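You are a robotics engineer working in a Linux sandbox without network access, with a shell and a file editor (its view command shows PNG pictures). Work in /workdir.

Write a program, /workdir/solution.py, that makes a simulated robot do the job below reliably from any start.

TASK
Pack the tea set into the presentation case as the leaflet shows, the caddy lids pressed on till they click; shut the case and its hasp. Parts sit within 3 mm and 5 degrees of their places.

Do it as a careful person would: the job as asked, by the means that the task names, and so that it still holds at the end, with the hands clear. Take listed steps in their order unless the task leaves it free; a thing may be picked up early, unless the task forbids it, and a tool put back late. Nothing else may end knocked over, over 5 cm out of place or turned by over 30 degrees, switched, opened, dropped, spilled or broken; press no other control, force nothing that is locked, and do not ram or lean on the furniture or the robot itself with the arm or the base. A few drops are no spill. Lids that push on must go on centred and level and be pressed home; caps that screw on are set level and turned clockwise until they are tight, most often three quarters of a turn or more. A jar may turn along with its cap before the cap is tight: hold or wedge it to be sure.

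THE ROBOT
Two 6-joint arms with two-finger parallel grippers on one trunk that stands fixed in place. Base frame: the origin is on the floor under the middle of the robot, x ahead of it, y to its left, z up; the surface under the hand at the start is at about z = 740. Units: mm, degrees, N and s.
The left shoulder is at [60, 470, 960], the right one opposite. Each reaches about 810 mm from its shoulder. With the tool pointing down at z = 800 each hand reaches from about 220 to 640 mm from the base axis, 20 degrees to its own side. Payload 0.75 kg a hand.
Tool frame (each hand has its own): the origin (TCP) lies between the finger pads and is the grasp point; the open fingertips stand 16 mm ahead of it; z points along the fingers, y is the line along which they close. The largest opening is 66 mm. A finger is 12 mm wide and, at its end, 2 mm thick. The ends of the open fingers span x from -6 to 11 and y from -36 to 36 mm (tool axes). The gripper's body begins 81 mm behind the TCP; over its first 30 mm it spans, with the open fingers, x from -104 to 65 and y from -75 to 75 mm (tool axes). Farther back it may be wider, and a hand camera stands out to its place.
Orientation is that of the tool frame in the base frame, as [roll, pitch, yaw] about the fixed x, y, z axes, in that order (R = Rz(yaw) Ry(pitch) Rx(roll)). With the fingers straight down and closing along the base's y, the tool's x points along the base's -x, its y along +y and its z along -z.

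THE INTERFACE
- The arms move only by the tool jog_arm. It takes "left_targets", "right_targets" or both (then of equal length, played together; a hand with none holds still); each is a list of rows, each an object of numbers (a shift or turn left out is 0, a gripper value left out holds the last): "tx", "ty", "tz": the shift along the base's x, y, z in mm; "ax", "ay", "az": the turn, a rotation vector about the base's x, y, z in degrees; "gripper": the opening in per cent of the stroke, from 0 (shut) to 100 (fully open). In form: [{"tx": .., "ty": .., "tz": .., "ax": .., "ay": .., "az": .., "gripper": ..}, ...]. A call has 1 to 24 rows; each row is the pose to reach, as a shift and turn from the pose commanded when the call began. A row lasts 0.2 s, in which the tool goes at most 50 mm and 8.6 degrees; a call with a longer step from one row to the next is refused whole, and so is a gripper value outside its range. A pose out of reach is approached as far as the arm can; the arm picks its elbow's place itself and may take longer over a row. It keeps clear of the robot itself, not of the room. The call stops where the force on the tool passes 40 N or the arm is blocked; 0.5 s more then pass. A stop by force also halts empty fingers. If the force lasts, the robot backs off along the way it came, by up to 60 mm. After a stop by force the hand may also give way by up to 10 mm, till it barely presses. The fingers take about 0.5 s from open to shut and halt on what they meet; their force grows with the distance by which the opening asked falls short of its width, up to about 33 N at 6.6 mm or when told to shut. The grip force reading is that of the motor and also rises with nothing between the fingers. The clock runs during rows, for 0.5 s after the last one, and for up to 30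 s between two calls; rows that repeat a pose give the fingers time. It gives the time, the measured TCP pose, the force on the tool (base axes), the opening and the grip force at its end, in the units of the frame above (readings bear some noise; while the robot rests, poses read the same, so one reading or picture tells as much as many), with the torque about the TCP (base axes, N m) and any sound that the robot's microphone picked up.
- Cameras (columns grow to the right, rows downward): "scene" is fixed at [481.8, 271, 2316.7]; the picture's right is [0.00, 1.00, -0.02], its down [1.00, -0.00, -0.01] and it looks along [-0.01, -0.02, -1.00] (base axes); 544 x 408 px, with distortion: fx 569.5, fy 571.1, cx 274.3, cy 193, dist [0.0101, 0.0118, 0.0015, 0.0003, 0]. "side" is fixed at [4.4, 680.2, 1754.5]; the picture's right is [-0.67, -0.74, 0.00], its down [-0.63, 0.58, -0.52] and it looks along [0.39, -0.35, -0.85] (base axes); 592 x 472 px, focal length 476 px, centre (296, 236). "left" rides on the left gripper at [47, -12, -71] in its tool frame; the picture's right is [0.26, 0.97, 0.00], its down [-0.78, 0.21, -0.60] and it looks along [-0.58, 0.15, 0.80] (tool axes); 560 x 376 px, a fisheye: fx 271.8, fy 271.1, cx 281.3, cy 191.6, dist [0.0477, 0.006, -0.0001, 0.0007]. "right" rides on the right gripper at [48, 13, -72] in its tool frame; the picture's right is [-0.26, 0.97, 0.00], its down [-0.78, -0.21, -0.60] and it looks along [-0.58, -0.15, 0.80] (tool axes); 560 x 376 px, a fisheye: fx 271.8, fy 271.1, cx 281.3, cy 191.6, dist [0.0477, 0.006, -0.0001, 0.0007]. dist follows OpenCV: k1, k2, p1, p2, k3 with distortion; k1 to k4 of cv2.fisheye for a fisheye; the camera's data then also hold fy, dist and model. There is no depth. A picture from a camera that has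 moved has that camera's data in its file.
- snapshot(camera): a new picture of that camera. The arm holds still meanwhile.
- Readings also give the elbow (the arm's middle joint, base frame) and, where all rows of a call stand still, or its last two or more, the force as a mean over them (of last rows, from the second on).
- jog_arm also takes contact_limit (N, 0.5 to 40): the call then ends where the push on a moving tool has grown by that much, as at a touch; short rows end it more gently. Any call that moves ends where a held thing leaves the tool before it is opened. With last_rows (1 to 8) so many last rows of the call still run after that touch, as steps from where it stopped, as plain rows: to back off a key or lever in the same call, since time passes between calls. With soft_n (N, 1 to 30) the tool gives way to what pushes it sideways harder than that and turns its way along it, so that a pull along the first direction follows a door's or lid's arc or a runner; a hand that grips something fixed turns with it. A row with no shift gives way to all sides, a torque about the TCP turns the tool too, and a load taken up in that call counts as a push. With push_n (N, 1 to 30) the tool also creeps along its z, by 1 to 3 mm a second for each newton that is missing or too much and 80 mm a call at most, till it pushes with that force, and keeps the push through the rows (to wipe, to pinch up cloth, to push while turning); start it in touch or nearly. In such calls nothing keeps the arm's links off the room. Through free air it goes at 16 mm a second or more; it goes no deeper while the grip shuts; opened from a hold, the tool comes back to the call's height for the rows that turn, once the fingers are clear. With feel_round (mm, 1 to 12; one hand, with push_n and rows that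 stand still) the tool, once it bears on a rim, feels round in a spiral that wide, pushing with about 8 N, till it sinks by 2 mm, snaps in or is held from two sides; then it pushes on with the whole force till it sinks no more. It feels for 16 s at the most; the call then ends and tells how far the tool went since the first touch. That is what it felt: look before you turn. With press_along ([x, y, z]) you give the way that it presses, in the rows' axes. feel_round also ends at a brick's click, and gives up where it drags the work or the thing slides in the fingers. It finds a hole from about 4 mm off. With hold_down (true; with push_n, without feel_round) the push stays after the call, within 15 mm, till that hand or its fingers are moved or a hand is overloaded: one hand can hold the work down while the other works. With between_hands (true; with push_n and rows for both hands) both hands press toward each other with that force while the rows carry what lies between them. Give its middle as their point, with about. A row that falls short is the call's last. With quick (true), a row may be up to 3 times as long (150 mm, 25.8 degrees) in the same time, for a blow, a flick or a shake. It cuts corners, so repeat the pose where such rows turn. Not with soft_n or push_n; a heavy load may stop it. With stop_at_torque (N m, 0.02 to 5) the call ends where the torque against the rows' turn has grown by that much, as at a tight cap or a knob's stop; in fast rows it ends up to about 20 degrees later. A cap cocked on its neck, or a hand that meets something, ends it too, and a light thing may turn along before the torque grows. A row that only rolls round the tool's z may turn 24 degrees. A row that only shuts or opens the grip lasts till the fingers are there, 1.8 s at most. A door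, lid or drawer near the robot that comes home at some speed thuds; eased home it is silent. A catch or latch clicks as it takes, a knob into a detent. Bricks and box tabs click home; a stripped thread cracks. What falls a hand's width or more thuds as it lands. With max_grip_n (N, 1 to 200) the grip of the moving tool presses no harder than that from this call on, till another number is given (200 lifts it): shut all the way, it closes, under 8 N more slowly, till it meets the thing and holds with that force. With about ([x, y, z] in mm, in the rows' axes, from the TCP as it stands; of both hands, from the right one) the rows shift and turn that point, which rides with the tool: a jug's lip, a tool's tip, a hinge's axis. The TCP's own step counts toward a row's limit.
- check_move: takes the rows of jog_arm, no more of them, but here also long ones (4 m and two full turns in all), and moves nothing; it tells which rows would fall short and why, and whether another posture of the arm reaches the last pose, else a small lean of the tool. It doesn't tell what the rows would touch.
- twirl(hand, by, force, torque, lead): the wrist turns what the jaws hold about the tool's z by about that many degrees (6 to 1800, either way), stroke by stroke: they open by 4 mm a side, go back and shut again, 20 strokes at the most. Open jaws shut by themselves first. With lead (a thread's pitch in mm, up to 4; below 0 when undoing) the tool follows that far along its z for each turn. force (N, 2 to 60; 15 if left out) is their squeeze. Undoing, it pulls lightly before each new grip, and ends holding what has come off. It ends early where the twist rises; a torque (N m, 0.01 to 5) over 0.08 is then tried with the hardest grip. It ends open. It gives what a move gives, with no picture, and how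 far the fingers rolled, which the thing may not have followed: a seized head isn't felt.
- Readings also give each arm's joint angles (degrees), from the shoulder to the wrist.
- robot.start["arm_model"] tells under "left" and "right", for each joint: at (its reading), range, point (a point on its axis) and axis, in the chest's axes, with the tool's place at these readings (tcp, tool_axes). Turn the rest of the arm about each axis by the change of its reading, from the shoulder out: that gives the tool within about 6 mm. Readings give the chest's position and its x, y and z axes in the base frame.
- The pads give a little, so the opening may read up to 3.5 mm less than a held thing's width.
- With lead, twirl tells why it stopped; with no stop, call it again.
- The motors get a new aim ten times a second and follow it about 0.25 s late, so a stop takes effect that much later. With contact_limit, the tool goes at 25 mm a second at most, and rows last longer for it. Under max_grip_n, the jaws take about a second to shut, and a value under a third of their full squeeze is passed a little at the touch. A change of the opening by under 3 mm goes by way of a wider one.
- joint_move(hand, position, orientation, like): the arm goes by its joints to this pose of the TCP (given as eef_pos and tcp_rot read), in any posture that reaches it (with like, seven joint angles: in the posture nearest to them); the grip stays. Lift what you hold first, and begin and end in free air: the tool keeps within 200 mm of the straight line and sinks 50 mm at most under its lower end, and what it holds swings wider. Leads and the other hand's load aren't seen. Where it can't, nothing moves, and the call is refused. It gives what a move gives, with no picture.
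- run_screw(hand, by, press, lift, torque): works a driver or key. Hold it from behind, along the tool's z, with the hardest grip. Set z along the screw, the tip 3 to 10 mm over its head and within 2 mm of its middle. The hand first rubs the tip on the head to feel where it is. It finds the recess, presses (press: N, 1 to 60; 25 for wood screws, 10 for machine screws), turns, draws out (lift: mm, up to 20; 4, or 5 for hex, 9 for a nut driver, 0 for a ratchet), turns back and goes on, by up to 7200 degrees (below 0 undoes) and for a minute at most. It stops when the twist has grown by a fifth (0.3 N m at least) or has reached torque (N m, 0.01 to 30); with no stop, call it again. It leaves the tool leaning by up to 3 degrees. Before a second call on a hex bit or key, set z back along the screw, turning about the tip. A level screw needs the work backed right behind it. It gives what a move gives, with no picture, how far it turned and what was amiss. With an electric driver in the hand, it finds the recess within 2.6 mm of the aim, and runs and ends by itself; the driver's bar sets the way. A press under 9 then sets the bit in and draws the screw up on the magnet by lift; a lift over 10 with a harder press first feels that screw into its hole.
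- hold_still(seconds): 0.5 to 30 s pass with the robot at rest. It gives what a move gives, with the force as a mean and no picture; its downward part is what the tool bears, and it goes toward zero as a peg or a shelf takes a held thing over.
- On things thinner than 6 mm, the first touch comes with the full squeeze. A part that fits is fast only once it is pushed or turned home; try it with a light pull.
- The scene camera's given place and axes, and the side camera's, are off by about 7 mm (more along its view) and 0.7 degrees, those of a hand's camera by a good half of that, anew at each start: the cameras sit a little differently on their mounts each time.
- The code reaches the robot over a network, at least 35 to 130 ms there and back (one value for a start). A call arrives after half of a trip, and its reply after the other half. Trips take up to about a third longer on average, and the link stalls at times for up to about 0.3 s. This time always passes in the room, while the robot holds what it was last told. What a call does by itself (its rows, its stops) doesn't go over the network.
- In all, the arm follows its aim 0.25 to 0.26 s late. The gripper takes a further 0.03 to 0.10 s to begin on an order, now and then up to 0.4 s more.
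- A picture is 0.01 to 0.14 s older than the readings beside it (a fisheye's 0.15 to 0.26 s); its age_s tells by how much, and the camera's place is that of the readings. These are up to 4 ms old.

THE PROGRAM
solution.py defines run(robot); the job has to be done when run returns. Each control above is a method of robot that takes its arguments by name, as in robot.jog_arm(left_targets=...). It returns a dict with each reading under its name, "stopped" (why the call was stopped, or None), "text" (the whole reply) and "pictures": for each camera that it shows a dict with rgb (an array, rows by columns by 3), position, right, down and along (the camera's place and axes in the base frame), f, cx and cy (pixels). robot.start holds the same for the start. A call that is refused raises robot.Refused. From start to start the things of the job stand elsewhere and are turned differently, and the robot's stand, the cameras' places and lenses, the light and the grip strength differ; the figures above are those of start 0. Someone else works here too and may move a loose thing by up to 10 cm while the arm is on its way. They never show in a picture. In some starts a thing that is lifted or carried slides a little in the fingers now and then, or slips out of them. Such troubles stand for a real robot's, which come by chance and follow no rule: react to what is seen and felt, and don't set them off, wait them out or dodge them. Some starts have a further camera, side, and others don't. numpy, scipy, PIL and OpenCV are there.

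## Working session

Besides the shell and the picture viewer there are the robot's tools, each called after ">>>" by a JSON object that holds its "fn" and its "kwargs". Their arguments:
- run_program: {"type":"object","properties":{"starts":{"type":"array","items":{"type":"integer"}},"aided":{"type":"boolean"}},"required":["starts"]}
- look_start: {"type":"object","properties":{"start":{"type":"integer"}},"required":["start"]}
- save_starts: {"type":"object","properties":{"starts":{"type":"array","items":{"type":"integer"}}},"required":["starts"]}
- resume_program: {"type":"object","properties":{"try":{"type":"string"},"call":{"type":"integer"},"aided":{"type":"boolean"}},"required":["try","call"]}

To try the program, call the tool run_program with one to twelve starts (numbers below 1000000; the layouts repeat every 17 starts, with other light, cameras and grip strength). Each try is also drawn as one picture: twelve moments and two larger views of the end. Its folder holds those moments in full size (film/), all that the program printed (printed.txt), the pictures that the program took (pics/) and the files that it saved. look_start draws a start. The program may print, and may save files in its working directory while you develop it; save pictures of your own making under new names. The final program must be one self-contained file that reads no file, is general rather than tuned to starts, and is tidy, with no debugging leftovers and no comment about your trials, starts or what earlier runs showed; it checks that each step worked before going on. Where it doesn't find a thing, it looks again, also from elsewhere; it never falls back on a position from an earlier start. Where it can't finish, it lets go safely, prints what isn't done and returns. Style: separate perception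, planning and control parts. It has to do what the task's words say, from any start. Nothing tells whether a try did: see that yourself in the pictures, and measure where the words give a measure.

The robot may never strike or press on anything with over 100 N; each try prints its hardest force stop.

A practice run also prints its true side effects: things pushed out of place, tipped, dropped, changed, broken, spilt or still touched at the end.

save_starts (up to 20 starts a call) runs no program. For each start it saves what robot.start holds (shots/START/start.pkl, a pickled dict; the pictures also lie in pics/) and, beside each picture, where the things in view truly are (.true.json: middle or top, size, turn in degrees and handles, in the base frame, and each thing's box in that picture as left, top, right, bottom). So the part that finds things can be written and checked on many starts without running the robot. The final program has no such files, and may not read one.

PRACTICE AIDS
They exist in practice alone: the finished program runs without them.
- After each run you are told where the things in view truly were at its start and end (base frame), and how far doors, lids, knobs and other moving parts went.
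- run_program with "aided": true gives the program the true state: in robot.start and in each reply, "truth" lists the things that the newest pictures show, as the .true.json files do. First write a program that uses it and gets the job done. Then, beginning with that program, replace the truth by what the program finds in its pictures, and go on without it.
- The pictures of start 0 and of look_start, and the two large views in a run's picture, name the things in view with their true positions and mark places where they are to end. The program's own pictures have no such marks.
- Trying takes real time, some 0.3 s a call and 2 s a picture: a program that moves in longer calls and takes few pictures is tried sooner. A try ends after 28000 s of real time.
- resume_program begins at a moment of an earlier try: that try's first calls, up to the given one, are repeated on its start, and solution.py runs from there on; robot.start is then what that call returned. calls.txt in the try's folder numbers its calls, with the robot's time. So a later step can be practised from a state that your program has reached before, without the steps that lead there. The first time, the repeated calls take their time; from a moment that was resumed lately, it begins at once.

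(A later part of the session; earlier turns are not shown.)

View /workdir/v/a.png

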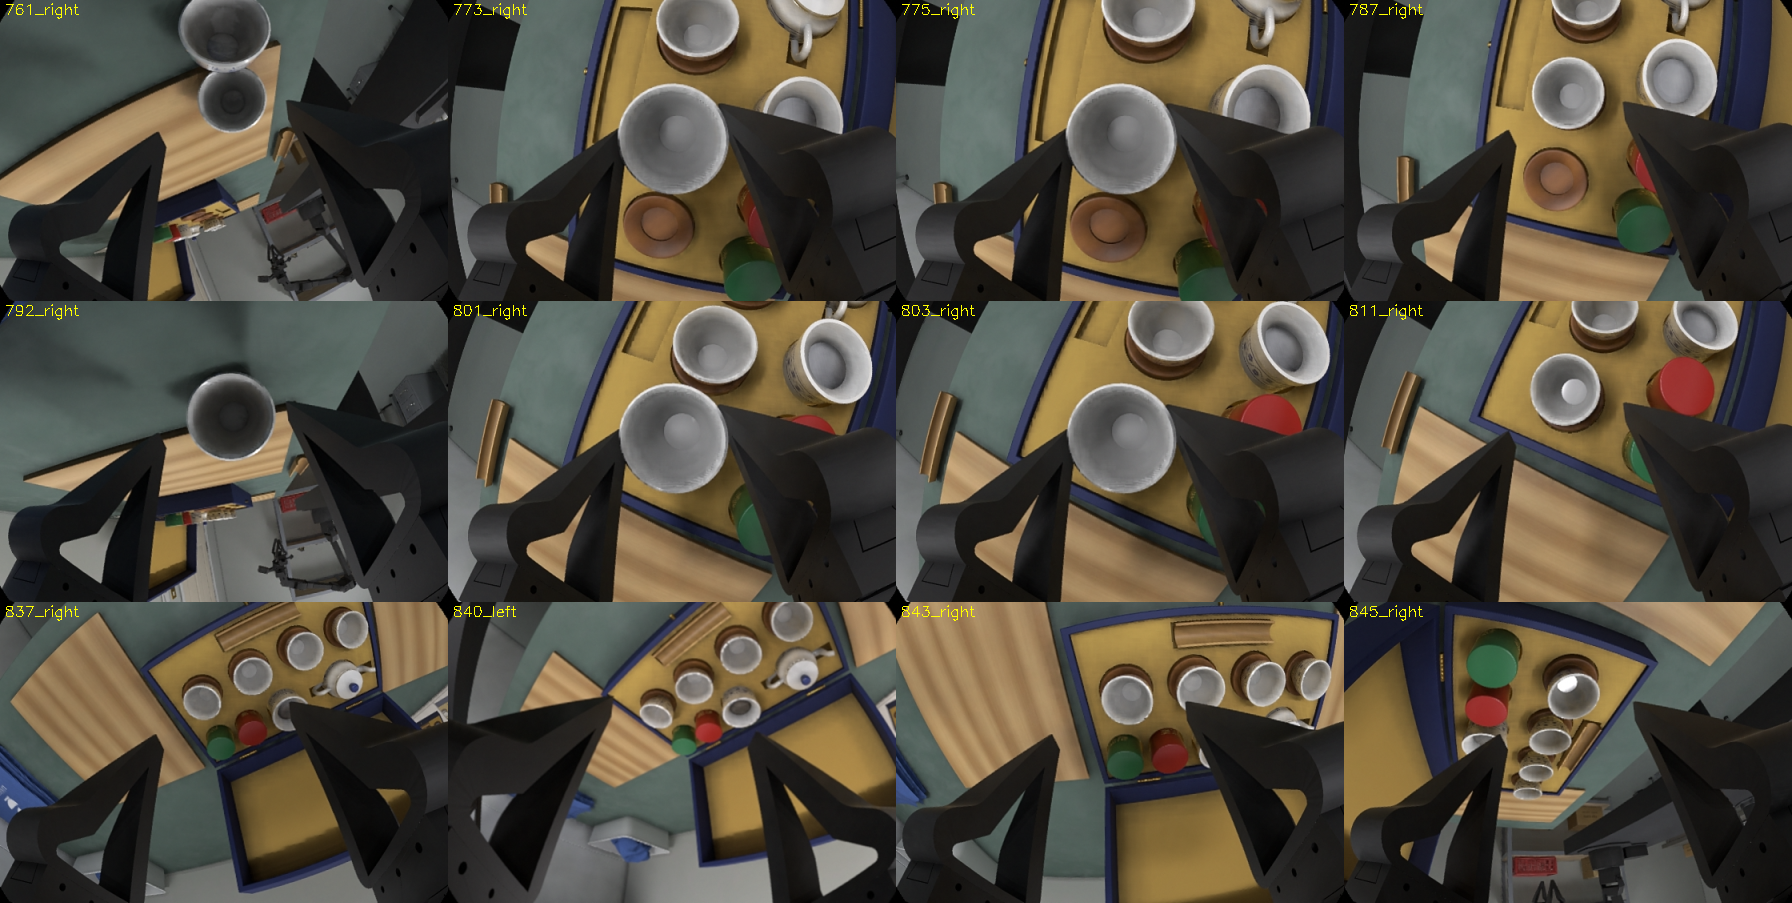

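```bash
cd /workdir && wc -l src/*.py solution.py && cat src/p_job.py
```

```text
   168 src/a_base.py
    99 src/b_arm.py
    65 src/c_colour.py
   209 src/d_edges.py
   170 src/e_shapes.py
   242 src/e_turned.py
   116 src/f_layout.py
   160 src/g_calibration.py
    69 src/h_eyes.py
   248 src/i_world.py
   142 src/j_eyes.py
   323 src/j_find.py
   117 src/j_track.py
   150 src/k_plan.py
   336 src/l_grasp.py
   123 src/l_haul.py
    41 src/l_places.py
    62 src/l_shut.py
   188 src/m_control.py
   196 src/n_rig.py
   293 src/o_handle.py
    81 src/o_shut.py
   155 src/p_job.py
  3709 solution.py
  7462 total


# ======================================================================
# The job
# ======================================================================

MISHAPS = (Trouble, ArithmeticError, LookupError, ValueError, cv2.error)


class Job:
    """Does the steps in their order, and recovers from what goes wrong in them."""

    def __init__(self, robot):
        self.rig = Rig(robot)
        self.world, self.handler = self.rig.world, Handler(self.rig)
        self.inspected = False

    def work(self):
        world, hauler, closer = self.world, Hauler(self.rig), Closer(self.rig)
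        self.insist('finding the parts', lambda: world.parts, self.rig.take_stock)
        self.insist('turning the case toward the robot', hauler.is_done, hauler.step, 16)
        for _ in range(3):
            for place in PLACES:
                self.insist('packing the ' + place.name, lambda: world.packed(place), lambda: self.fill(place), 12)
            self.insist('checking the parts', lambda: self.inspected or self.open_places(), self.inspect)
            if self.inspected:
                break
        else:
            raise Trouble('parts keep leaving their places')
        self.insist('shutting the lid', lambda: not world.lid_angle, closer.lower_lid)
        self.insist('shutting the hasp', lambda: world.hasp_shut, closer.push_hasp)
        self.insist('clearing the hands', lambda: all(map(self.rig.is_parked, self.rig.arms)), self.rig.park_both)

    def open_places(self):
        return [place for place in PLACES if not self.world.packed(place)]

    def insist(self, what, is_done, step, tries=4):
        """Repeats a step till it is done, but not after the same mishap four times; after each it recovers first."""
        mishap, mishaps = None, []
        for _ in range(tries):
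            try:
                if mishap:
                    self.recover(mishap)
                    mishap = None
                if is_done():
                    return
                checkpoint(self, what)  #DEV
                step()
            except MISHAPS as raised:
                mishap = raised
                mishaps.append(str(mishap))
                print('%s: %s' % (what, mishap))
                dev_trouble(mishap)  #DEV
                if mishaps.count(str(mishap)) == 4:
                    break
        if mishap or not is_done():
            raise Trouble(what + ' has failed')

    def recover(self, mishap):
        """Frees the hands, and looks again at whatever may have moved."""
        rig, lost = self.rig, mishap.part if isinstance(mishap, Lost) else None
        self.world.parts = [part for part in self.world.parts if part is not lost]
        for arm in rig.arms:
            if arm.load is lost:
                arm.carry(None, None)
            if not rig.is_parked(arm):
                if not arm.load:
                    arm.set_gap(min(arm.gap + 8.0, FULL_GAP))
                if arm.pose[2, 3] < TABLE_Z + 130.0:
                    clear = shifted(arm.pose, 40.0 * UP) if arm.load else backed_off(arm.pose, 50.0)
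                    arm.follow([clear], CREEP, free=False)
        if lost:
            return rig.take_stock()
        rig.get_bearings()
        for arm in rig.arms:
            if arm.load:
                self.handler.put(arm, LegPlanner(rig, arm.load).way_down(arm))

    def fill(self, place):
        """Carries a part one leg toward the place; what lies loose in the case comes first, from the top down."""
        world = self.world
        if not all(world.beneath(place)):
            return self.fill(place.base)
        if not any(part.shape is place.shape and not part.place for part in world.parts):
            self.rig.take_stock()
        loose = [part for part in world.parts if not part.place]
        fallen = [part for part in loose if world.over_case(part.middle)]
        fallen = [part for part in fallen if not any(other.is_over(part) for other in fallen)]
        for part in fallen:
            if not part.refused and world.place_under(part):
                return self.handler.judge(part, world.place_under(part), [])
        parts = [part for part in fallen or loose if part.shape is place.shape]
        if parts:
            part, leg = plan_leg(self.rig, parts, world.target_at(place))
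        elif fallen:
            part, leg = fallen[0], LegPlanner(self.rig, fallen[0]).fetch()
            if not leg:
                raise Lost(part, 'cannot be taken out of the case')
        else:
            return self.find_at(place)
        say(' leg', place.name, leg.arm.side, 'risk %.2f' % leg.risk, 'lean %.0f' % lean_of(part.T @ leg.grasp), 'tilt %.0f' % part.tilt, 'final' if leg.target.place else leg.target.T[:3, 3])  #DEV
        self.handler.carry(part, leg)

    def find_at(self, place):
        """Looks whether a part that is found nowhere else has dropped right into its place."""
        world, part = self.world, Part(place.shape, self.world.case @ place.T)
        seen = see_packed(world, self.rig.close_looks(part.top), part, place)
        if seen.merit < WELL_SEEN or not world.is_seated(seen, place, 3.0):
            raise Trouble('the %s is not found' % place.shape.name)
        world.parts.append(seen)

    def inspect(self):
        """Looks at each part that lies uppermost in the case, and closer at one that seems to be off its place."""
        rig, world = self.rig, self.world
        parts = world.uppermost()
        tops = np.array([part.top for part in parts])
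        views = rig.survey(tops)

        def sits(part, views):
            seen = see_packed(world, views, part, part.place)
            say('   inspected', part.place.name, 'merit %.2f' % seen.merit, len(views))  #DEV
            return seen.merit > SEEN and world.is_seated(seen, part.place, 2.0)

        for part, top in zip(parts, tops):
            best = [view for view, _ in best_sights(world, views, top, 2)]
            if not sits(part, best) and not sits(part, rig.close_looks(top)):
                raise Lost(part, 'has left its place')
        self.handler.straighten(world.packed(PLACES[0]))
        self.inspected = True

    def give_up(self, reason):
        """Sets down what is held, clears the hands, and says what is not done."""
        for _ in range(3):
            try:
                self.recover(reason)
                self.rig.park_both()
                break
            except MISHAPS as raised:
                reason = raised
        left = ['the %s is not packed' % place.name for place in self.open_places()]
        if self.world.lid_angle:
            left.append('the lid is not shut')
        if not self.world.hasp_shut:
            left.append('the hasp is not shut')
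        print('Not done: %s.' % '; '.join(left or ['the hands are not clear']))


def run(robot):
    job = Job(robot)
    try:
        job.work()
        print('The tea set is packed; the case and its hasp are shut.')
    except Trouble as trouble:
        print('Giving up: %s.' % trouble)
        job.give_up(trouble)
```

```bash
cd /workdir && cat src/o_handle.py
```

```text
# ======================================================================
# Control: taking parts and setting them down
# ======================================================================

GENTLE_GRIP, LIGHT_GRIP, FIRM_GRIP, FULL_GRIP = 5.0, 12.0, 32.0, 200.0
GRIP_FORCES = {TEAPOT: 20.0, PITCHER: 20.0, **dict.fromkeys((RED_CADDY, GREEN_CADDY) + CADDY_LIDS, FIRM_GRIP)}
DELICATE = (INFUSER, SIEVE, CUP)  # they need no squeeze while they hang upright
BLOCKED = 3.8  # a load that stays so far above where it is sent rests on something


class Handler:
    """Carries parts, one leg at a time."""

    def __init__(self, rig):
        self.rig, self.world, self.eyes = rig, rig.world, rig.eyes
        self.refusals = dict.fromkeys(PLACES, 0)  # how often a part has been found sitting badly there
        self.clicked = set()  # the places at which a lid has clicked

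    def carry(self, part, leg):
        if self.take(part, leg):
            self.put(leg.arm, leg.target)

    def take(self, part, leg):
        """Picks the part up, unless a close look shows that the grasp has to be planned anew."""
        arm, shape, grip = leg.arm, part.shape, part.grip
        ahead = apply(inverse(leg.grasp), shape.body)
        clear = min(21.0 - ahead[np.abs(ahead[:, 0]) < 16.0, 2].min(), HOVER)
        self.rig.travel(arm, backed_off(part.T @ leg.grasp, HOVER), grip.opening(OPEN_PLAY))
        if not self.is_in_place(part, leg):
            return False
        arm.follow([backed_off(part.T @ leg.grasp, clear)], rest=2)
        if not self.is_in_place(part, leg):
            arm.back_off(HOVER - clear)
            return False
        if not arm.reach_in(part.T @ leg.grasp, clear):
            arm.shunned.append(part.T @ leg.grasp)
            raise Lost(part, 'cannot be reached as it was seen')
        force = GRIP_FORCES.get(shape, LIGHT_GRIP)
        arm.set_gap(0.0, max_grip_n=force)
        say('   grip', arm.miss(part.T @ leg.grasp), 'gap', arm.gap, 'width', grip.width)  #DEV
        if not grip.width - 6.0 < arm.gap < grip.width + 3.0:
            raise Lost(part, 'is not between the fingers')
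        hold = inverse(arm.pose) @ part.T
        hold[1, 3] -= apply(hold, UP * grip.height)[1]
        sunk = max(float(self.world.ground(part.middle)) - part.T[2, 3], 0.0) if part.tilt < 35 else 0.0
        arm.carry(part, hold)
        arm.clicked = False
        if shape in DELICATE and part.tilt < 10.0:
            force = GENTLE_GRIP
        arm.follow([shifted(arm.pose, UP * (LIFT + sunk))], CREEP, free=False, max_grip_n=force)
        say('   lifted gap', arm.gap, 'force', self.rig.robot.last[arm.side + '_finger_force'])  #DEV
        return True

    def is_in_place(self, part, leg):
        """Looks at the part, and tells whether it is near enough to where it was for its grasp to stay good."""
        shape, view = part.shape, self.eyes.look(leg.arm)
        seen = see_again(self.world, view, part)
        dev_view('hover', view, seen, part)  #DEV
        if seen.merit < SEEN:
            raise Lost(part, 'is not where it was')
        if shape.round:
            seen.T = pose(seen.T[:3, 3], turn_onto(part.T[:3, 2], seen.T[:3, 2]) @ part.T[:3, :3])
        change, part.T = difference(seen.T, part.T), seen.T
        return norm(change[:3]) < 7.0 and norm(change[3:]) < 9.0 and leg.arm.linkage.solve(part.T @ leg.grasp)[1] > 0.0

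    def put(self, arm, target):
        """Sets the arm's load down at the target; tells the world where it has come to rest."""
        for _ in range(6):
            seat = self.line_up(arm, target)
            if self.enter(arm, seat, target) and self.bring_home(arm, seat, target):
                return self.let_go(arm, target, seat)
            self.world.calibration.loosen('case', (2.0, 2.0, 0.7))
            arm.follow([shifted(seat, UP * (target.entry + 10.0))], CREEP, free=False)
        raise Trouble('the %s does not go into its place' % arm.load.shape.name)

    def aim(self, arm, target):
        """The tool's pose with the load on the target, as a function that follows what further looks reveal."""
        part, world = arm.load, self.world
        target = world.target_at(target.place) if target.place else target
        risks, poses = LegPlanner(self.rig, part).place_risks(arm, target, inverse(arm.hold)[None], 8.0)
        say('   put risk %.2f' % risks.min())  #DEV
        if not np.isfinite(risks.min()):
            raise Trouble('the %s cannot be set down as it is held' % part.shape.name)
        risks = risks[:, 0] * np.where(are_alike(poses[:, 0], arm.pose), 0.5, 1.0)
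        rest = poses[risks.argmin(), 0] @ arm.hold
        in_case = inverse(world.case) @ rest
        return lambda: (world.case @ in_case if target.place else rest) @ inverse(arm.hold)

    def line_up(self, arm, target):
        """Brings the load just over the target; gives the tool's pose with the load seated."""
        seat, part = self.aim(arm, target), arm.load
        for looks in range(7):
            before = seat()
            off = difference(before, arm.pose)
            near = norm(off[:2]) < 25.0 and norm(off[3:]) < 8.0
            if near:
                arm.follow([shifted(before, UP * (target.entry + 8.0))], CREEP, rest=2)
            else:
                self.rig.travel(arm, shifted(before, UP * (target.entry + LIFT)))
            hold = arm.hold  #DEV
            view = self.eyes.look(arm)
            dev_view('held', view, part, Part(part.shape, arm.pose @ hold))  #DEV
            if target.place and 'case' in view.astray:
                raise Trouble('the case is not where it was')
            if target.place and part.merit < SEEN:
                raise Trouble('the %s does not sit in the fingers as it should' % part.shape.name)
            change = difference(seat(), before)
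            if norm(change[3:]) > 7.0:
                seat = self.aim(arm, target)
            elif not target.place or near and (norm(change[:3]) < 2.5 or looks > 3):
                return seat()
        raise Trouble('the %s cannot be lined up' % part.shape.name)

    def enter(self, arm, seat, target):
        """Takes the load past the rim of its place; tells whether it has gone in, as far as its height can tell."""
        foot, stop = arm.hold[:3, 3], stop_height(arm, target)
        path = way_in(self.rig, arm, seat, target)
        arm.follow(path[:1], CREEP, rest=2)
        arm.settle(path[0], 0.9 if target.place else 2.5, foot, 4)
        say('   above', arm.miss(path[0], foot), 'stop %.1f' % stop)  #DEV
        if not target.place:
            return True
        arm.follow(path[1:], (2.5, 2.5), free=False, rest=2)
        say('   entered', arm.miss(seat, foot), 'entry', target.entry, 'turn', difference(arm.pose, seat)[3:])  #DEV
        passed = max(target.entry - 4.0, stop + 2.2)
        if arm.height_over(seat) > passed:
            arm.descend(seat, max(target.entry - 9.0, stop - 0.5))
        return arm.height_over(seat) < passed

    def bring_home(self, arm, seat, target):
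        """Takes the load the rest of its way down; tells whether it may be let go."""
        if target.place and arm.load.shape in CADDY_LIDS:
            return self.press_home(arm, seat, target.place)
        foot, stop = arm.hold[:3, 3], stop_height(arm, target)
        if target.place and target.place.base and norm(arm.miss(seat, foot)[:2]) > 1.2:
            arm.settle(shifted(seat, UP * (stop + 3.0)), 0.9, foot, 2)
            say('   centred', arm.miss(seat, foot))  #DEV
        short = arm.height_over(seat) - stop
        if short > 1.5:
            short = arm.descend(seat, stop) - stop
        on_rim = target.place and short > BLOCKED and target.entry - stop - short < 8.0
        if short > 2.0 and not on_rim:
            short = min(arm.descend(seat, stop - min(short, 3.5)) - stop, short)
        return not target.place or short < BLOCKED

    def press_home(self, arm, seat, place):
        """Presses a caddy's lid down ever harder, till it clicks or goes astray; tells whether it has clicked."""
        inward = -bearing(arm.linkage.azimuth(seat[:3, 3]))
        for depth in (1.0, 8.0, 16.0, 25.0, 35.0):
            if not arm.clicked:
                arm.follow([shifted(seat, depth * (0.25 * inward - UP))], (5.0, 4.0), free=False, rest=3)
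            miss = arm.miss(seat, arm.hold[:3, 3])
            say('   pressed', depth, miss, arm.force, arm.clicked)  #DEV
            if arm.clicked or norm(miss[:2]) > 5.0 or not -3.5 < miss[2] < (4.5 if depth > 1.0 else 7.0):
                break
        arm.relax()
        self.world.calibration.loosen('case', (2.0, 2.0, 0.7))
        if arm.clicked:
            self.clicked.add(place)
        return arm.clicked

    def let_go(self, arm, target, seat):
        """Opens the fingers, backs off, and sees how the part has come to rest."""
        part, place, world = arm.load, target.place, self.world
        T, gap = seat @ arm.hold, part.grip.opening(RELEASE_PLAY)
        for _ in range(3):
            arm.set_gap(gap)
            if arm.gap > gap - 3.5:
                break
            say('   wedged', arm.gap, arm.height_over(seat))  #DEV
            arm.set_gap(0.0)
            arm.follow([shifted(arm.pose, 3.0 * UP)], CREEP, free=False, rest=2)
        arm.carry(None, None)
        if not place:
            T = world.dropped(part.shape, pose(T[:3, 3], turn_z(heading(T[:3, 0]))) if T[2, 2] > 0.8 else T)
        part.T, part.place, part.grip = T, place, part.shape.grips[0]
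        arm.back_off()
        if place:
            world.calibration.loosen('case', (0.7, 0.7, 0.25))
            return self.judge(part, place, [self.eyes.look(arm)])
        view = self.eyes.look(arm)
        seen = see_again(world, view, part)
        dev_view('left', view, seen, part)  #DEV
        if seen.merit < SEEN:
            raise Lost(part, 'is not seen where it was set down')
        part.T = seen.T

    def judge(self, part, place, views):
        """Takes the part for packed, or leaves it to be set there anew, each time with more leeway.

        Where the views leave a doubt, it looks from other sides. Once in, the infuser and a caddy's lid cannot be
        lifted without what bears them. That a saucer is caught on the rim of its well does not show from above.
        """
        world = self.world
        leeway = 4.0 if part.shape in CADDY_LIDS else 2.0 if part.shape is INFUSER else 0.3 * self.refusals[place]
        if part.shape is SAUCER and views and angle_between(views[0].eye - part.top, UP) < SLANTING - 8.0:
            views = views + self.rig.close_looks(part.top, [SLANTING])
        seen = see_packed(world, views, part, place) if views else Part(part.shape, part.T)
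        if views: dev_view('left', views[-1], seen, part)  #DEV
        part.place = None
        raised = seen.T[2, 3] - world.seated(seen, place)[2, 3]
        if seen.merit < WELL_SEEN or raised > 2.0 or not world.is_seated(seen, place, leeway):
            views = views + self.rig.close_looks(part.top)
            seen = see_packed(world, views, part, place)
            dev_view('again', views[-1], seen, part)  #DEV
        if seen.merit < SEEN:
            raise Lost(part, 'is not seen where it was set down')
        if world.is_seated(seen, place, leeway) and (part.shape not in CADDY_LIDS or place in self.clicked):
            part.T, part.place = world.seated(seen, place), place
        else:
            part.T = seen.T
            self.refuse(part, place)

    def refuse(self, part, place):
        """Notes that the part sits badly at the place. A cup that keeps leaning casts doubt on its saucer."""
        part.refused = True
        self.refusals[place] += 1
        self.clicked.discard(place)
        if part.shape is CUP and part.tilt > 3.5 and self.refusals[place] == 2:
            saucer = self.world.packed(place.base)
            saucer.place, saucer.refused = None, False

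    def straighten(self, teapot):
        """Turns the packed teapot back by its neck, if what was put into it has left it askew."""
        rig, world = self.rig, self.world
        for _ in range(3):
            seen = see_packed(world, rig.close_looks(teapot.top), teapot, teapot.place)
            say('   teapot #%d merit %.2f skew %.1f' % (rig.robot.n, seen.merit, world.skew(seen)))  #DEV
            skew = world.skew(seen)
            if abs(skew) < 2.0:
                return
            arm, grasp = plan_twist(rig, teapot)
            rig.take_hold(arm, grasp, TEAPOT_NECK.grips[0].width, LIGHT_GRIP)
            foot = apply(world.case, teapot.place.T[:3, 3])
            arm.follow([turned_about(arm.pose, foot, turn_z(-1.3 * skew))], (2.0, 1.0), free=False, rest=2)
            arm.set_gap(TEAPOT_NECK.grips[0].opening(RELEASE_PLAY))
            arm.back_off()
            teapot.T = pose(foot, turn_z(heading(seen.T[:3, 0]) - skew))


class Hauler:
    """Slides the case round to face the robot."""

    def __init__(self, rig):
        self.rig, self.world, self.handler = rig, rig.world, Handler(rig)

    def is_done(self):
        if any(part.place for part in self.world.parts): return True  #DEV
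        return is_handy(self.world) and not stranded(self.rig, self.world.case)

    def step(self):
        """Moves a part out of the case's way, or the case away from such a part, or else pulls the case onward."""
        way, blockers = way_round(self.world)
        blockers += [part for part in stranded(self.rig, self.world.case if is_handy(self.world) else way[-1])
                     if part not in blockers]
        say(' way', [(*T[:2, 3].round().tolist(), round(heading(T[:3, 0]))) for T in way[::4]], [p.shape.name for p in blockers])  #DEV

        def keep_out(points, radius):
            clearances = [case_clearance(way, points + UP * height).min(0) for height in (10.0, 55.0)]
            return np.min(clearances, 0) < radius + 26.0

        if blockers:
            legs = {part: LegPlanner(self.rig, part).fetch(keep_out) for part in blockers}
            part = min(blockers, key=lambda part: legs[part].risk if legs[part] else np.inf)
            leg, aside = legs[part], way_aside(self.world, part)
            if leg and (leg.risk < RISKY or len(aside) < 3):
                return self.handler.carry(part, leg)
            if len(aside) > 2:
                way = aside
        self.pull(way)

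    def pull(self, way):
        haul, world = plan_haul(self.rig, way), self.world
        arm = haul.arm
        say(' haul', arm.side, haul.width, haul.grasp[:2, 3], 'lean %.0f' % lean_of(haul.grasp), len(haul.way), '%.2f' % haul.merit)  #DEV
        self.rig.take_hold(arm, haul.grasp, haul.width, FULL_GRIP)
        grasp, before = inverse(world.case) @ arm.pose, world.landmarks()
        goal = haul.way[-1] @ grasp
        arm.follow(haul.way @ grasp, (12.0, 3.0), free=False, rest=2)
        say('   pulled', difference(arm.pose, goal), arm.gap)  #DEV
        lag = np.clip(difference(goal, arm.pose) * vec(1, 1, 0, 0, 0, 1), -12.0, 12.0)
        arm.follow([moved(goal, 1.6 * lag)], (6.0, 2.0), free=False, rest=2)
        say('   pulled', difference(arm.pose, goal), arm.gap)  #DEV
        arm.relax()
        world.calibration.set_landmark('case', arm.pose @ inverse(grasp))
        world.follow(before)
        case = world.case  #DEV
        arm.set_gap(haul.width + OPEN_PLAY)
        arm.back_off()
        self.rig.get_bearings()
        say('   case', world.case[:2, 3], heading(world.case[:3, 0]), 'slip', difference(world.case, case))  #DEV
```

```bash
cd /workdir && cat src/i_world.py src/j_track.py
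```

```text
# ======================================================================
# Perception: what stands where
# ======================================================================

class Solid:
    """An obstacle: a distance function in the frame T, and points that enclose it."""

    def __init__(self, T, distance, points):
        self.to_own, self.distance = inverse(T), distance
        points = apply(T, points)
        self.low, self.high = points.min(0), points.max(0)


def block(low, high, T=np.eye(4)):
    low, high = vec(*low), vec(*high)
    return Solid(T, lambda points: box_distance(points, low, high), box_points(low, high))


def leaning_board(corners):
    """The leaflet as an obstacle: it stands on the near side of its outline and leans back."""
    along = np.roll(corners, -1, 0) - corners
    normals = unit(np.cross(along, UP))
    normals *= np.sign(np.sum(normals * (corners - corners.mean(0)), 1))[:, None]
    normals[:, 2] = 0.3 * np.maximum(-normals[:, 0], 0.0)
    offsets = np.sum(normals * corners, 1) + 10.0
    return Solid(pose(), lambda points: np.max(points @ normals.T - offsets, -1),
                 np.vstack([corners - 20.0, corners + vec(20, 20, 320)]))


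class World:
    """The case, the boards, the leaflet and the parts, as far as they have been seen."""

    def __init__(self, calibration):
        self.calibration = calibration
        self.board_names, self.leaflet, self.parts, self.unknown = [], None, [], []
        self.lid_angle, self.lid_touched, self.hasp_shut = LID_OPEN, False, False

    @property
    def case(self):
        return self.calibration.landmark('case')

    @property
    def lid(self):
        return self.case @ lid_pose(self.lid_angle)

    @property
    def boards(self):
        return [self.calibration.landmark(name) for name in self.board_names]

    @property
    def middle(self):
        """The point between the boards, by which the table and what surrounds it are placed."""
        return np.mean([T[:3, 3] for T in self.boards], 0)

    @property
    def edge(self):
        """How far ahead the table begins."""
        return self.middle[0] - TABLE_NEAR

    def landmarks(self):
        return {name: self.calibration.landmark(name) for name in ['case'] + self.board_names}

    def behind_case(self, eye, points, margin=0.0):
        """Whether the lid, or for points beside it the case's lower half, stands in the line of sight."""
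        return crosses_box(self.lid, LID_BOX, eye, points, margin) | (
            crosses_box(self.case, CASE_BOX, eye, points, margin) & ~self.over_case(points, 1.0))

    def landmark_outline(self, name, eye):
        """The edges of a landmark, in its own frame, that the case leaves in sight."""
        if name == 'case' and not self.lid_angle:
            return shut_case_outline(eye)
        filled = [part.place.name for part in self.parts if part.place]
        edges = case_outline(eye, filled) if name == 'case' else board_outline(eye)
        T = self.calibration.landmark(name)
        return edges[~self.behind_case(apply(T, eye), apply(T, edges.point), 2.5)]

    def survey_from_above(self, view):
        """Finds the case, the boards and the leaflet afresh in an overhead view."""
        lid_angles = [0.0, 45.0, 60.0, 75.0, 88.0, LID_OPEN] if self.lid_touched else [LID_OPEN]
        seen, boards = spot_case(view, lid_angles, self.case if self.parts else None), spot_boards(view)
        if not seen or len(boards) < 2:
            return False
        case, self.lid_angle = seen
        before, self.board_names = self.landmarks() if self.board_names else {}, ['left board', 'right board']
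        for name, T in zip(['case'] + self.board_names, [case] + boards):
            self.calibration.set_landmark(name, T)
        self.follow(before)
        self.update_leaflet(view)
        return True

    def update_leaflet(self, view):
        """Takes the leaflet's outline from an overhead view, unless that shows less of it than an earlier one."""
        def area(corners):
            return 0.0 if corners is None else cv2.contourArea(np.float32(corners[:, :2]))

        corners = spot_leaflet(view)
        if area(corners) > 0.9 * area(self.leaflet):
            self.leaflet = corners

    def in_work_area(self, points):
        x, y, _ = np.moveaxis(points - self.middle, -1, 0)
        return (x > -TABLE_NEAR - 3) & (x < 400) & (y > -595) & (y < 575) & ~self.on_leaflet(points)

    def on_leaflet(self, points):
        return np.False_ if self.leaflet is None else leaning_board(self.leaflet).distance(points) <= 0

    def has_room_for(self, part):
        """Whether a newly seen part is neither printed on the leaflet nor where a packed one is."""
        return not (self.on_leaflet(part.middle)
                    or any(other.place and norm(other.middle - part.middle) < 7.0 for other in self.parts))

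    def over_case(self, points, margin=0.0):
        return np.all(np.abs(apply(inverse(self.case), points)[..., :2]) < CASE_HALF + margin, -1)

    def ground(self, points):
        """The height of what lies under the points: the table, a board or the case's insert."""
        height = np.full(np.shape(points)[:-1], TABLE_Z)
        for T in self.boards:
            height[np.all(np.abs(apply(inverse(T), points)[..., :2]) < BOARD_HALF, -1)] += BOARD_THICK
        return np.where(self.over_case(points), TABLE_Z + INSERT_TOP, height)

    def dropped(self, shape, T):
        """The pose at which the shape, lowered straight, meets the ground."""
        points = apply(T, shape.body)
        return shifted(T, UP * np.max(self.ground(points) - points[:, 2]))

    def follow(self, before):
        """Parts go along with the landmark that bears them; before has the landmarks' earlier poses."""
        for name, T in before.items():
            change, half = self.calibration.landmark(name) @ inverse(T), CASE_HALF if name == 'case' else BOARD_HALF
            for part in self.parts:
                if np.all(np.abs(apply(inverse(T), part.middle)[:2]) < half):
                    part.T = change @ part.T

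    def packed(self, place):
        return next((part for part in self.parts if part.place is place), None)

    def beneath(self, place):
        """The packed parts on which the one at this place stands."""
        return [self.packed(place.base)] + self.beneath(place.base) if place and place.base else []

    def uppermost(self):
        """The packed parts that bear no other."""
        packed = [part for part in self.parts if part.place]
        return [part for part in packed if not any(other.place.base is part.place for other in packed)]

    def target_at(self, place):
        """The target at a place; where the part stands on another, it goes halfway toward that one's middle."""
        T = self.case @ place.T
        if place.base:
            off = self.packed(place.base).top - T[:3, 3]
            T = shifted(T, off * vec(1, 1, 0) * (1.0 if place.shape in CADDY_LIDS else 0.5))
        return Target(T, place)

    def seated(self, part, place):
        """The part's pose, level and at the place's height."""
        return pose([*part.middle[:2], place.T[2, 3] + TABLE_Z], turn_z(heading(part.T[:3, 0])))

    def place_under(self, part):
        """The open place, if any, in which the part seems to sit."""
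        for place in PLACES:
            if place.shape is part.shape and not self.packed(place) and all(self.beneath(place)):
                if norm(part.middle - apply(self.case @ place.T, part.shape.middle)) < 8.0 and part.tilt < 15.0:
                    return place
        return None

    def skew(self, part):
        """The angle by which a part that is not round is turned from the case's long side."""
        return 0.0 if part.shape.round else wrap(2 * (heading(part.T[:3, 0]) - heading(self.case[:3, 0]))) / 2

    def is_seated(self, part, place, leeway=0.0):
        """Whether the part is seen to sit at the place, both in the case and on the part that bears it."""
        goal, shape = self.case @ place.T, part.shape
        aside = norm((part.middle - goal[:3, 3])[:2])
        astride = max([0.0] + [norm((part.middle - base.middle)[:2]) for base in self.beneath(place)])
        raised = apply(part.T, shape.body[shape.body[:, 2] == 0.0])[:, 2].max() - goal[2, 3]
        turned = abs(self.skew(part))
        say('   judged', part.middle - apply(goal, shape.middle), 'tilt %.1f turned %.1f aside %.1f raised %.1f astride %.1f' % (part.tilt, turned, aside, raised, astride))  #DEV
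        return max(aside - (2.0 if place.base else 3.6), astride - 3.2, raised - 5.0,
                   part.tilt - 5.0, turned - 3.5) < leeway

    def missing(self):
        """The shape of each part of the set that has not been found."""
        return [shape for shape, count in TEA_SET.items()
                for _ in range(count - sum(part.shape is shape for part in self.parts))]

    def case_hulls(self):
        return [apply(self.case, box_points(*CASE_BOX, 6)), apply(self.lid, box_points(*LID_BOX, 6))]

    def covers(self):
        """Convex things that may hide the landmarks; a packed part counts from just above the insert."""
        floor = vec(-np.inf, -np.inf, TABLE_Z + INSERT_TOP + 4.0)
        return [np.maximum(hull, floor) if part.place else hull for part in self.parts for hull in part.hulls()]

    def case_solids(self, T=None):
        """The case's lower half and its lid, as it stands or at the pose T."""
        T = self.case if T is None else T
        return [Solid(T, case_distance, box_points(*CASE_BOX)),
                Solid(T @ lid_pose(self.lid_angle), lid_distance,
                      np.vstack([box_points(*LID_BOX), box_points(*HASP_BOX)]))]

    def part_solids(self, but=()):
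        parts = [part for part in self.parts if part not in but]
        return ([Solid(part.T, part.shape.distance, np.vstack(part.shape.hulls)) for part in parts]
                + [block(spot - vec(28, 28, 7), spot + vec(28, 28, 52)) for spot in self.unknown])

    def grounds(self, case=None):
        """What parts stand on: the table, the boards and the case's lower half."""
        table = block((self.edge - 15, -1500, 0), (1500, 1500, TABLE_Z))
        corners = box_points(vec(*-BOARD_HALF, 0), vec(*BOARD_HALF, BOARD_THICK))
        return [table, self.case_solids(case)[0]] + [Solid(T, board_distance, corners) for T in self.boards]

    def furniture(self):
        """The robot's stand, the wall shelf and the linen at the table's right end, and the leaflet."""
        x, y = self.middle[:2]
        solids = [block((-300, -700, 0), (176, 700, 872)), block((x - 325, -1500, 1257), (1500, y - 649, 2000)),
                  block((x - 200, -1500, 0), (1500, y - 600, TABLE_Z + 35))]
        return solids + ([] if self.leaflet is None else [leaning_board(self.leaflet)])

    def obstacles(self, but=()):
        return self.furniture() + self.case_solids()[1:] + self.part_solids(but)

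    def solids(self, but=()):
        return self.grounds() + self.obstacles(but)

    def hidden_at(self, view, point, but=()):
        """The pixels in which something may hide a part at the point."""
        mask = np.zeros_like(view.hidden)
        case, lid = self.case_hulls()
        if not self.over_case(point, 10.0):
            ahead = point + np.linspace(0, 1, 40)[:, None] * (view.eye - point)
            for solid, hull in zip(self.case_solids(), (case, lid)):
                if solid.distance(apply(solid.to_own, ahead)).min() < 30.0 and self.behind(view, point, solid):
                    paint_hull(mask, view, hull)
        sight = unit(point - view.eye)
        for part in self.parts:
            offset = part.middle - point
            if part not in but and offset @ sight < -5.0 and norm(np.cross(offset, sight)) < 100.0:
                for hull in part.hulls():
                    paint_hull(mask, view, hull)
        return grown(mask, 2) | view.hidden

    @staticmethod
    def behind(view, point, solid):
        """Whether the way from the point to the camera leads toward the solid."""
        here, nearer = solid.distance(apply(solid.to_own, [point, point + 20.0 * unit(view.eye - point)]))
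        return nearer < here + 3.0


# ======================================================================
# Perception: a known part in one close view
# ======================================================================

SEATED, ASKEW = spread(3, 3, 0.6, 1.2, 1.2, 6), spread(4, 4, 3, 5, 5, 6)


def trimmed(part, sights):
    """The part; the teapot turned a little, till its spout and handle cover what is least tinted in the pictures."""
    def merit(angle):
        total, T = -0.17 * abs(angle), part.T @ pose(R=turn_z(angle))
        for view, hidden in sights:
            edges = TEAPOT.tubes(apply(inverse(T), view.eye)).placed(T)
            uv = view.project(edges.point + vec(-1.2, 1.2)[:, None, None] * edges.outward)
            level = np.log(sample(view.image, uv) + 3)
            inner, outer = np.minimum(np.linalg.norm(level[..., ::2] - level[..., 1:2], axis=-1), 0.45)
            total += (outer - inner) @ (sample(hidden, uv, 1, cv2.INTER_NEAREST) == 0).all(0)
        return total

    if part.shape is TEAPOT:
        part.T = part.T @ pose(R=turn_z(max(range(-20, 21), key=merit)))
    return part


def see_again(world, view, part, reach=14.0):
    """The part as the view shows it, within reach of where it was and resting as it did."""
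    shape, shifts = part.shape, disc(reach, 1.5)
    sights = [(view, world.hidden_at(view, part.middle, [part]))]
    turns = [0.0] if shape is not SCOOP and abs(part.T[2, 2]) > 0.9 else [0.0, -9.0, 9.0]
    prior = spread(8, 8, 0.7, 0.02, 0.02, 10) if abs(part.T[2, 2]) > 0.9999 else LYING_TILTED
    starts = [(part.T, prior)]
    for angle in turns:
        T = turned_about(part.T, part.middle, turn_z(angle))
        starts.append((shifted(T, shifts[contrast(shape.core, T, sights, shifts).argmax()]), prior))
    return trimmed(swivelled(best_rest(shape, starts, sights), sights), sights)


def see_packed(world, views, part, place):
    """The part as the views show it: seated at its place, unless they show plainly that it is caught above it."""
    sights = [(view, world.hidden_at(view, part.top, [part] + world.beneath(place))) for view in views]
    seated, shifts = world.seated(part, place), disc(6.0, 1.5)
    backdrop = CHINA if part.shape in (POT_LID, SIEVE) else 0

    def fitted(lift, prior, search):
        shape = Sunk(part.shape, place.sunk + 1.0 - lift if place.sunk else -1.0, backdrop)
        T = shifted(seated, UP * lift)
        if search:
            T = shifted(T, shifts[contrast(shape, T, sights, shifts).argmax()])
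        seen = best_rest(shape, [(T, prior)], sights)
        return Part(part.shape, seen.T, seen.merit)

    fits = [fitted(0.0, SEATED, False), fitted(0.0, SEATED, True)]
    fits += [fitted(lift, ASKEW, lift > 0) for lift in np.linspace(0.0, place.entry, 2 + int(place.entry / 9.0))]
    handicaps = [0.0, 0.04] + [0.13] * (len(fits) - 2)
    best = fits[np.argmax([fit.merit - handicap for fit, handicap in zip(fits, handicaps)])]
    if place.base and not has_its_top(best, views):
        best.merit = 0.0
    return trimmed(best, sights)


def has_its_top(part, views):
    """Whether the middle of a round part's top is of its material, which tells it from the rim of what bears it."""
    shape = part.shape
    points = apply(part.T, Edges.circle(UP * (shape.height - 3.0), 0.5 * shape.profile[-1, 0], ANY_CHANGE, 12).point)
    shares = [view.holds(view.project(points), shape.skins[-1]).mean() for view in views if view.shows(points).all()]
    return max(shares, default=1.0) > 0.2


def see_in_hand(view, tool, part, hold):
    """The part as the view shows it between the fingers; hold is the pose that it should have in the tool's frame."""
    shape, T, sights = part.shape, tool @ hold, [(view, view.hidden)]
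    pad = apply(T, UP * part.grip.height)
    at_pad = np.kron(np.eye(2), tool[:3, :3].T)
    at_pad[:3, 3:] = tool[:3, :3].T @ np.radians(np.cross(np.eye(3), pad - T[:3, 3])).T
    prior = at_pad.T @ spread(2, 0.6, 2, 2, 5, 3) @ at_pad
    best = Part(shape, T, 0.4)
    for shift, reaches in ((0.0, ()), (2.0, ()), (-2.0, ()), (0.0, (14, 10))):
        fit = refine(shape.outline, sights, shifted(T, shift * T[:3, 2]), prior, reaches + (6, 4, 3, 2), T)
        if fit.support > best.merit + 0.02 * (abs(shift) + len(reaches)):
            best = Part(shape, fit.T, fit.support)
    shifts, least = disc(18.0, 1.8)[:, [0, 2, 1]] @ tool[:3, :3].T, best.merit + 0.15
    for angle in sorted(range(-84, 85, 12), key=abs):
        if best.merit > SURE:
            break
        start = turned_about(T, pad, turn(angle * tool[:3, 1]))
        start = shifted(start, shifts[contrast(shape, start, sights, shifts).argmax()])
        fit = refine(shape.outline, sights, start, prior, (9, 6, 4, 3, 2))
        if fit.support > max(best.merit, least):
            best = Part(shape, fit.T, fit.support)
    return trimmed(best, sights)


def see_hasp(world, view):
    """The hasp's angle as the view shows it, and its shift from where it should be; or None."""
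    brass = np.uint8((view.image @ np.float32(YELLOWER) > 0.2 * view.image[..., 1] + 2.0) & (view.hidden == 0))
    contours = cv2.findContours(brass, cv2.RETR_EXTERNAL, cv2.CHAIN_APPROX_SIMPLE)[0]
    patches = [np.float32(cv2.convexHull(contour)[:, 0]) for contour in contours if cv2.contourArea(contour) > 300]
    best = (0.5, None)
    for angle in range(-40, 91, 2):
        corners = apply(world.case @ hasp_pose(world.lid_angle, angle), HASP_PLATE)
        plate, middle = np.float32(view.project(corners)), corners.mean(0)
        for patch in patches:
            here, there = centroid(plate), centroid(patch)
            shift = (view.rays(there) - view.rays(here)) * norm(middle - view.eye)
            common = cv2.intersectConvexConvex(plate + np.float32(there - here), patch)[0]
            merit = common / (cv2.contourArea(plate) + cv2.contourArea(patch) - common) - 0.02 * norm(shift)
            if merit > best[0]:
                best = (merit, (angle, shift))
    say('   hasp', best)  #DEV
    return best[1]


def centroid(polygon):
    moments = cv2.moments(polygon)
    return vec(moments['m10'], moments['m01']) / (moments['m00'] + 1e-9)
```

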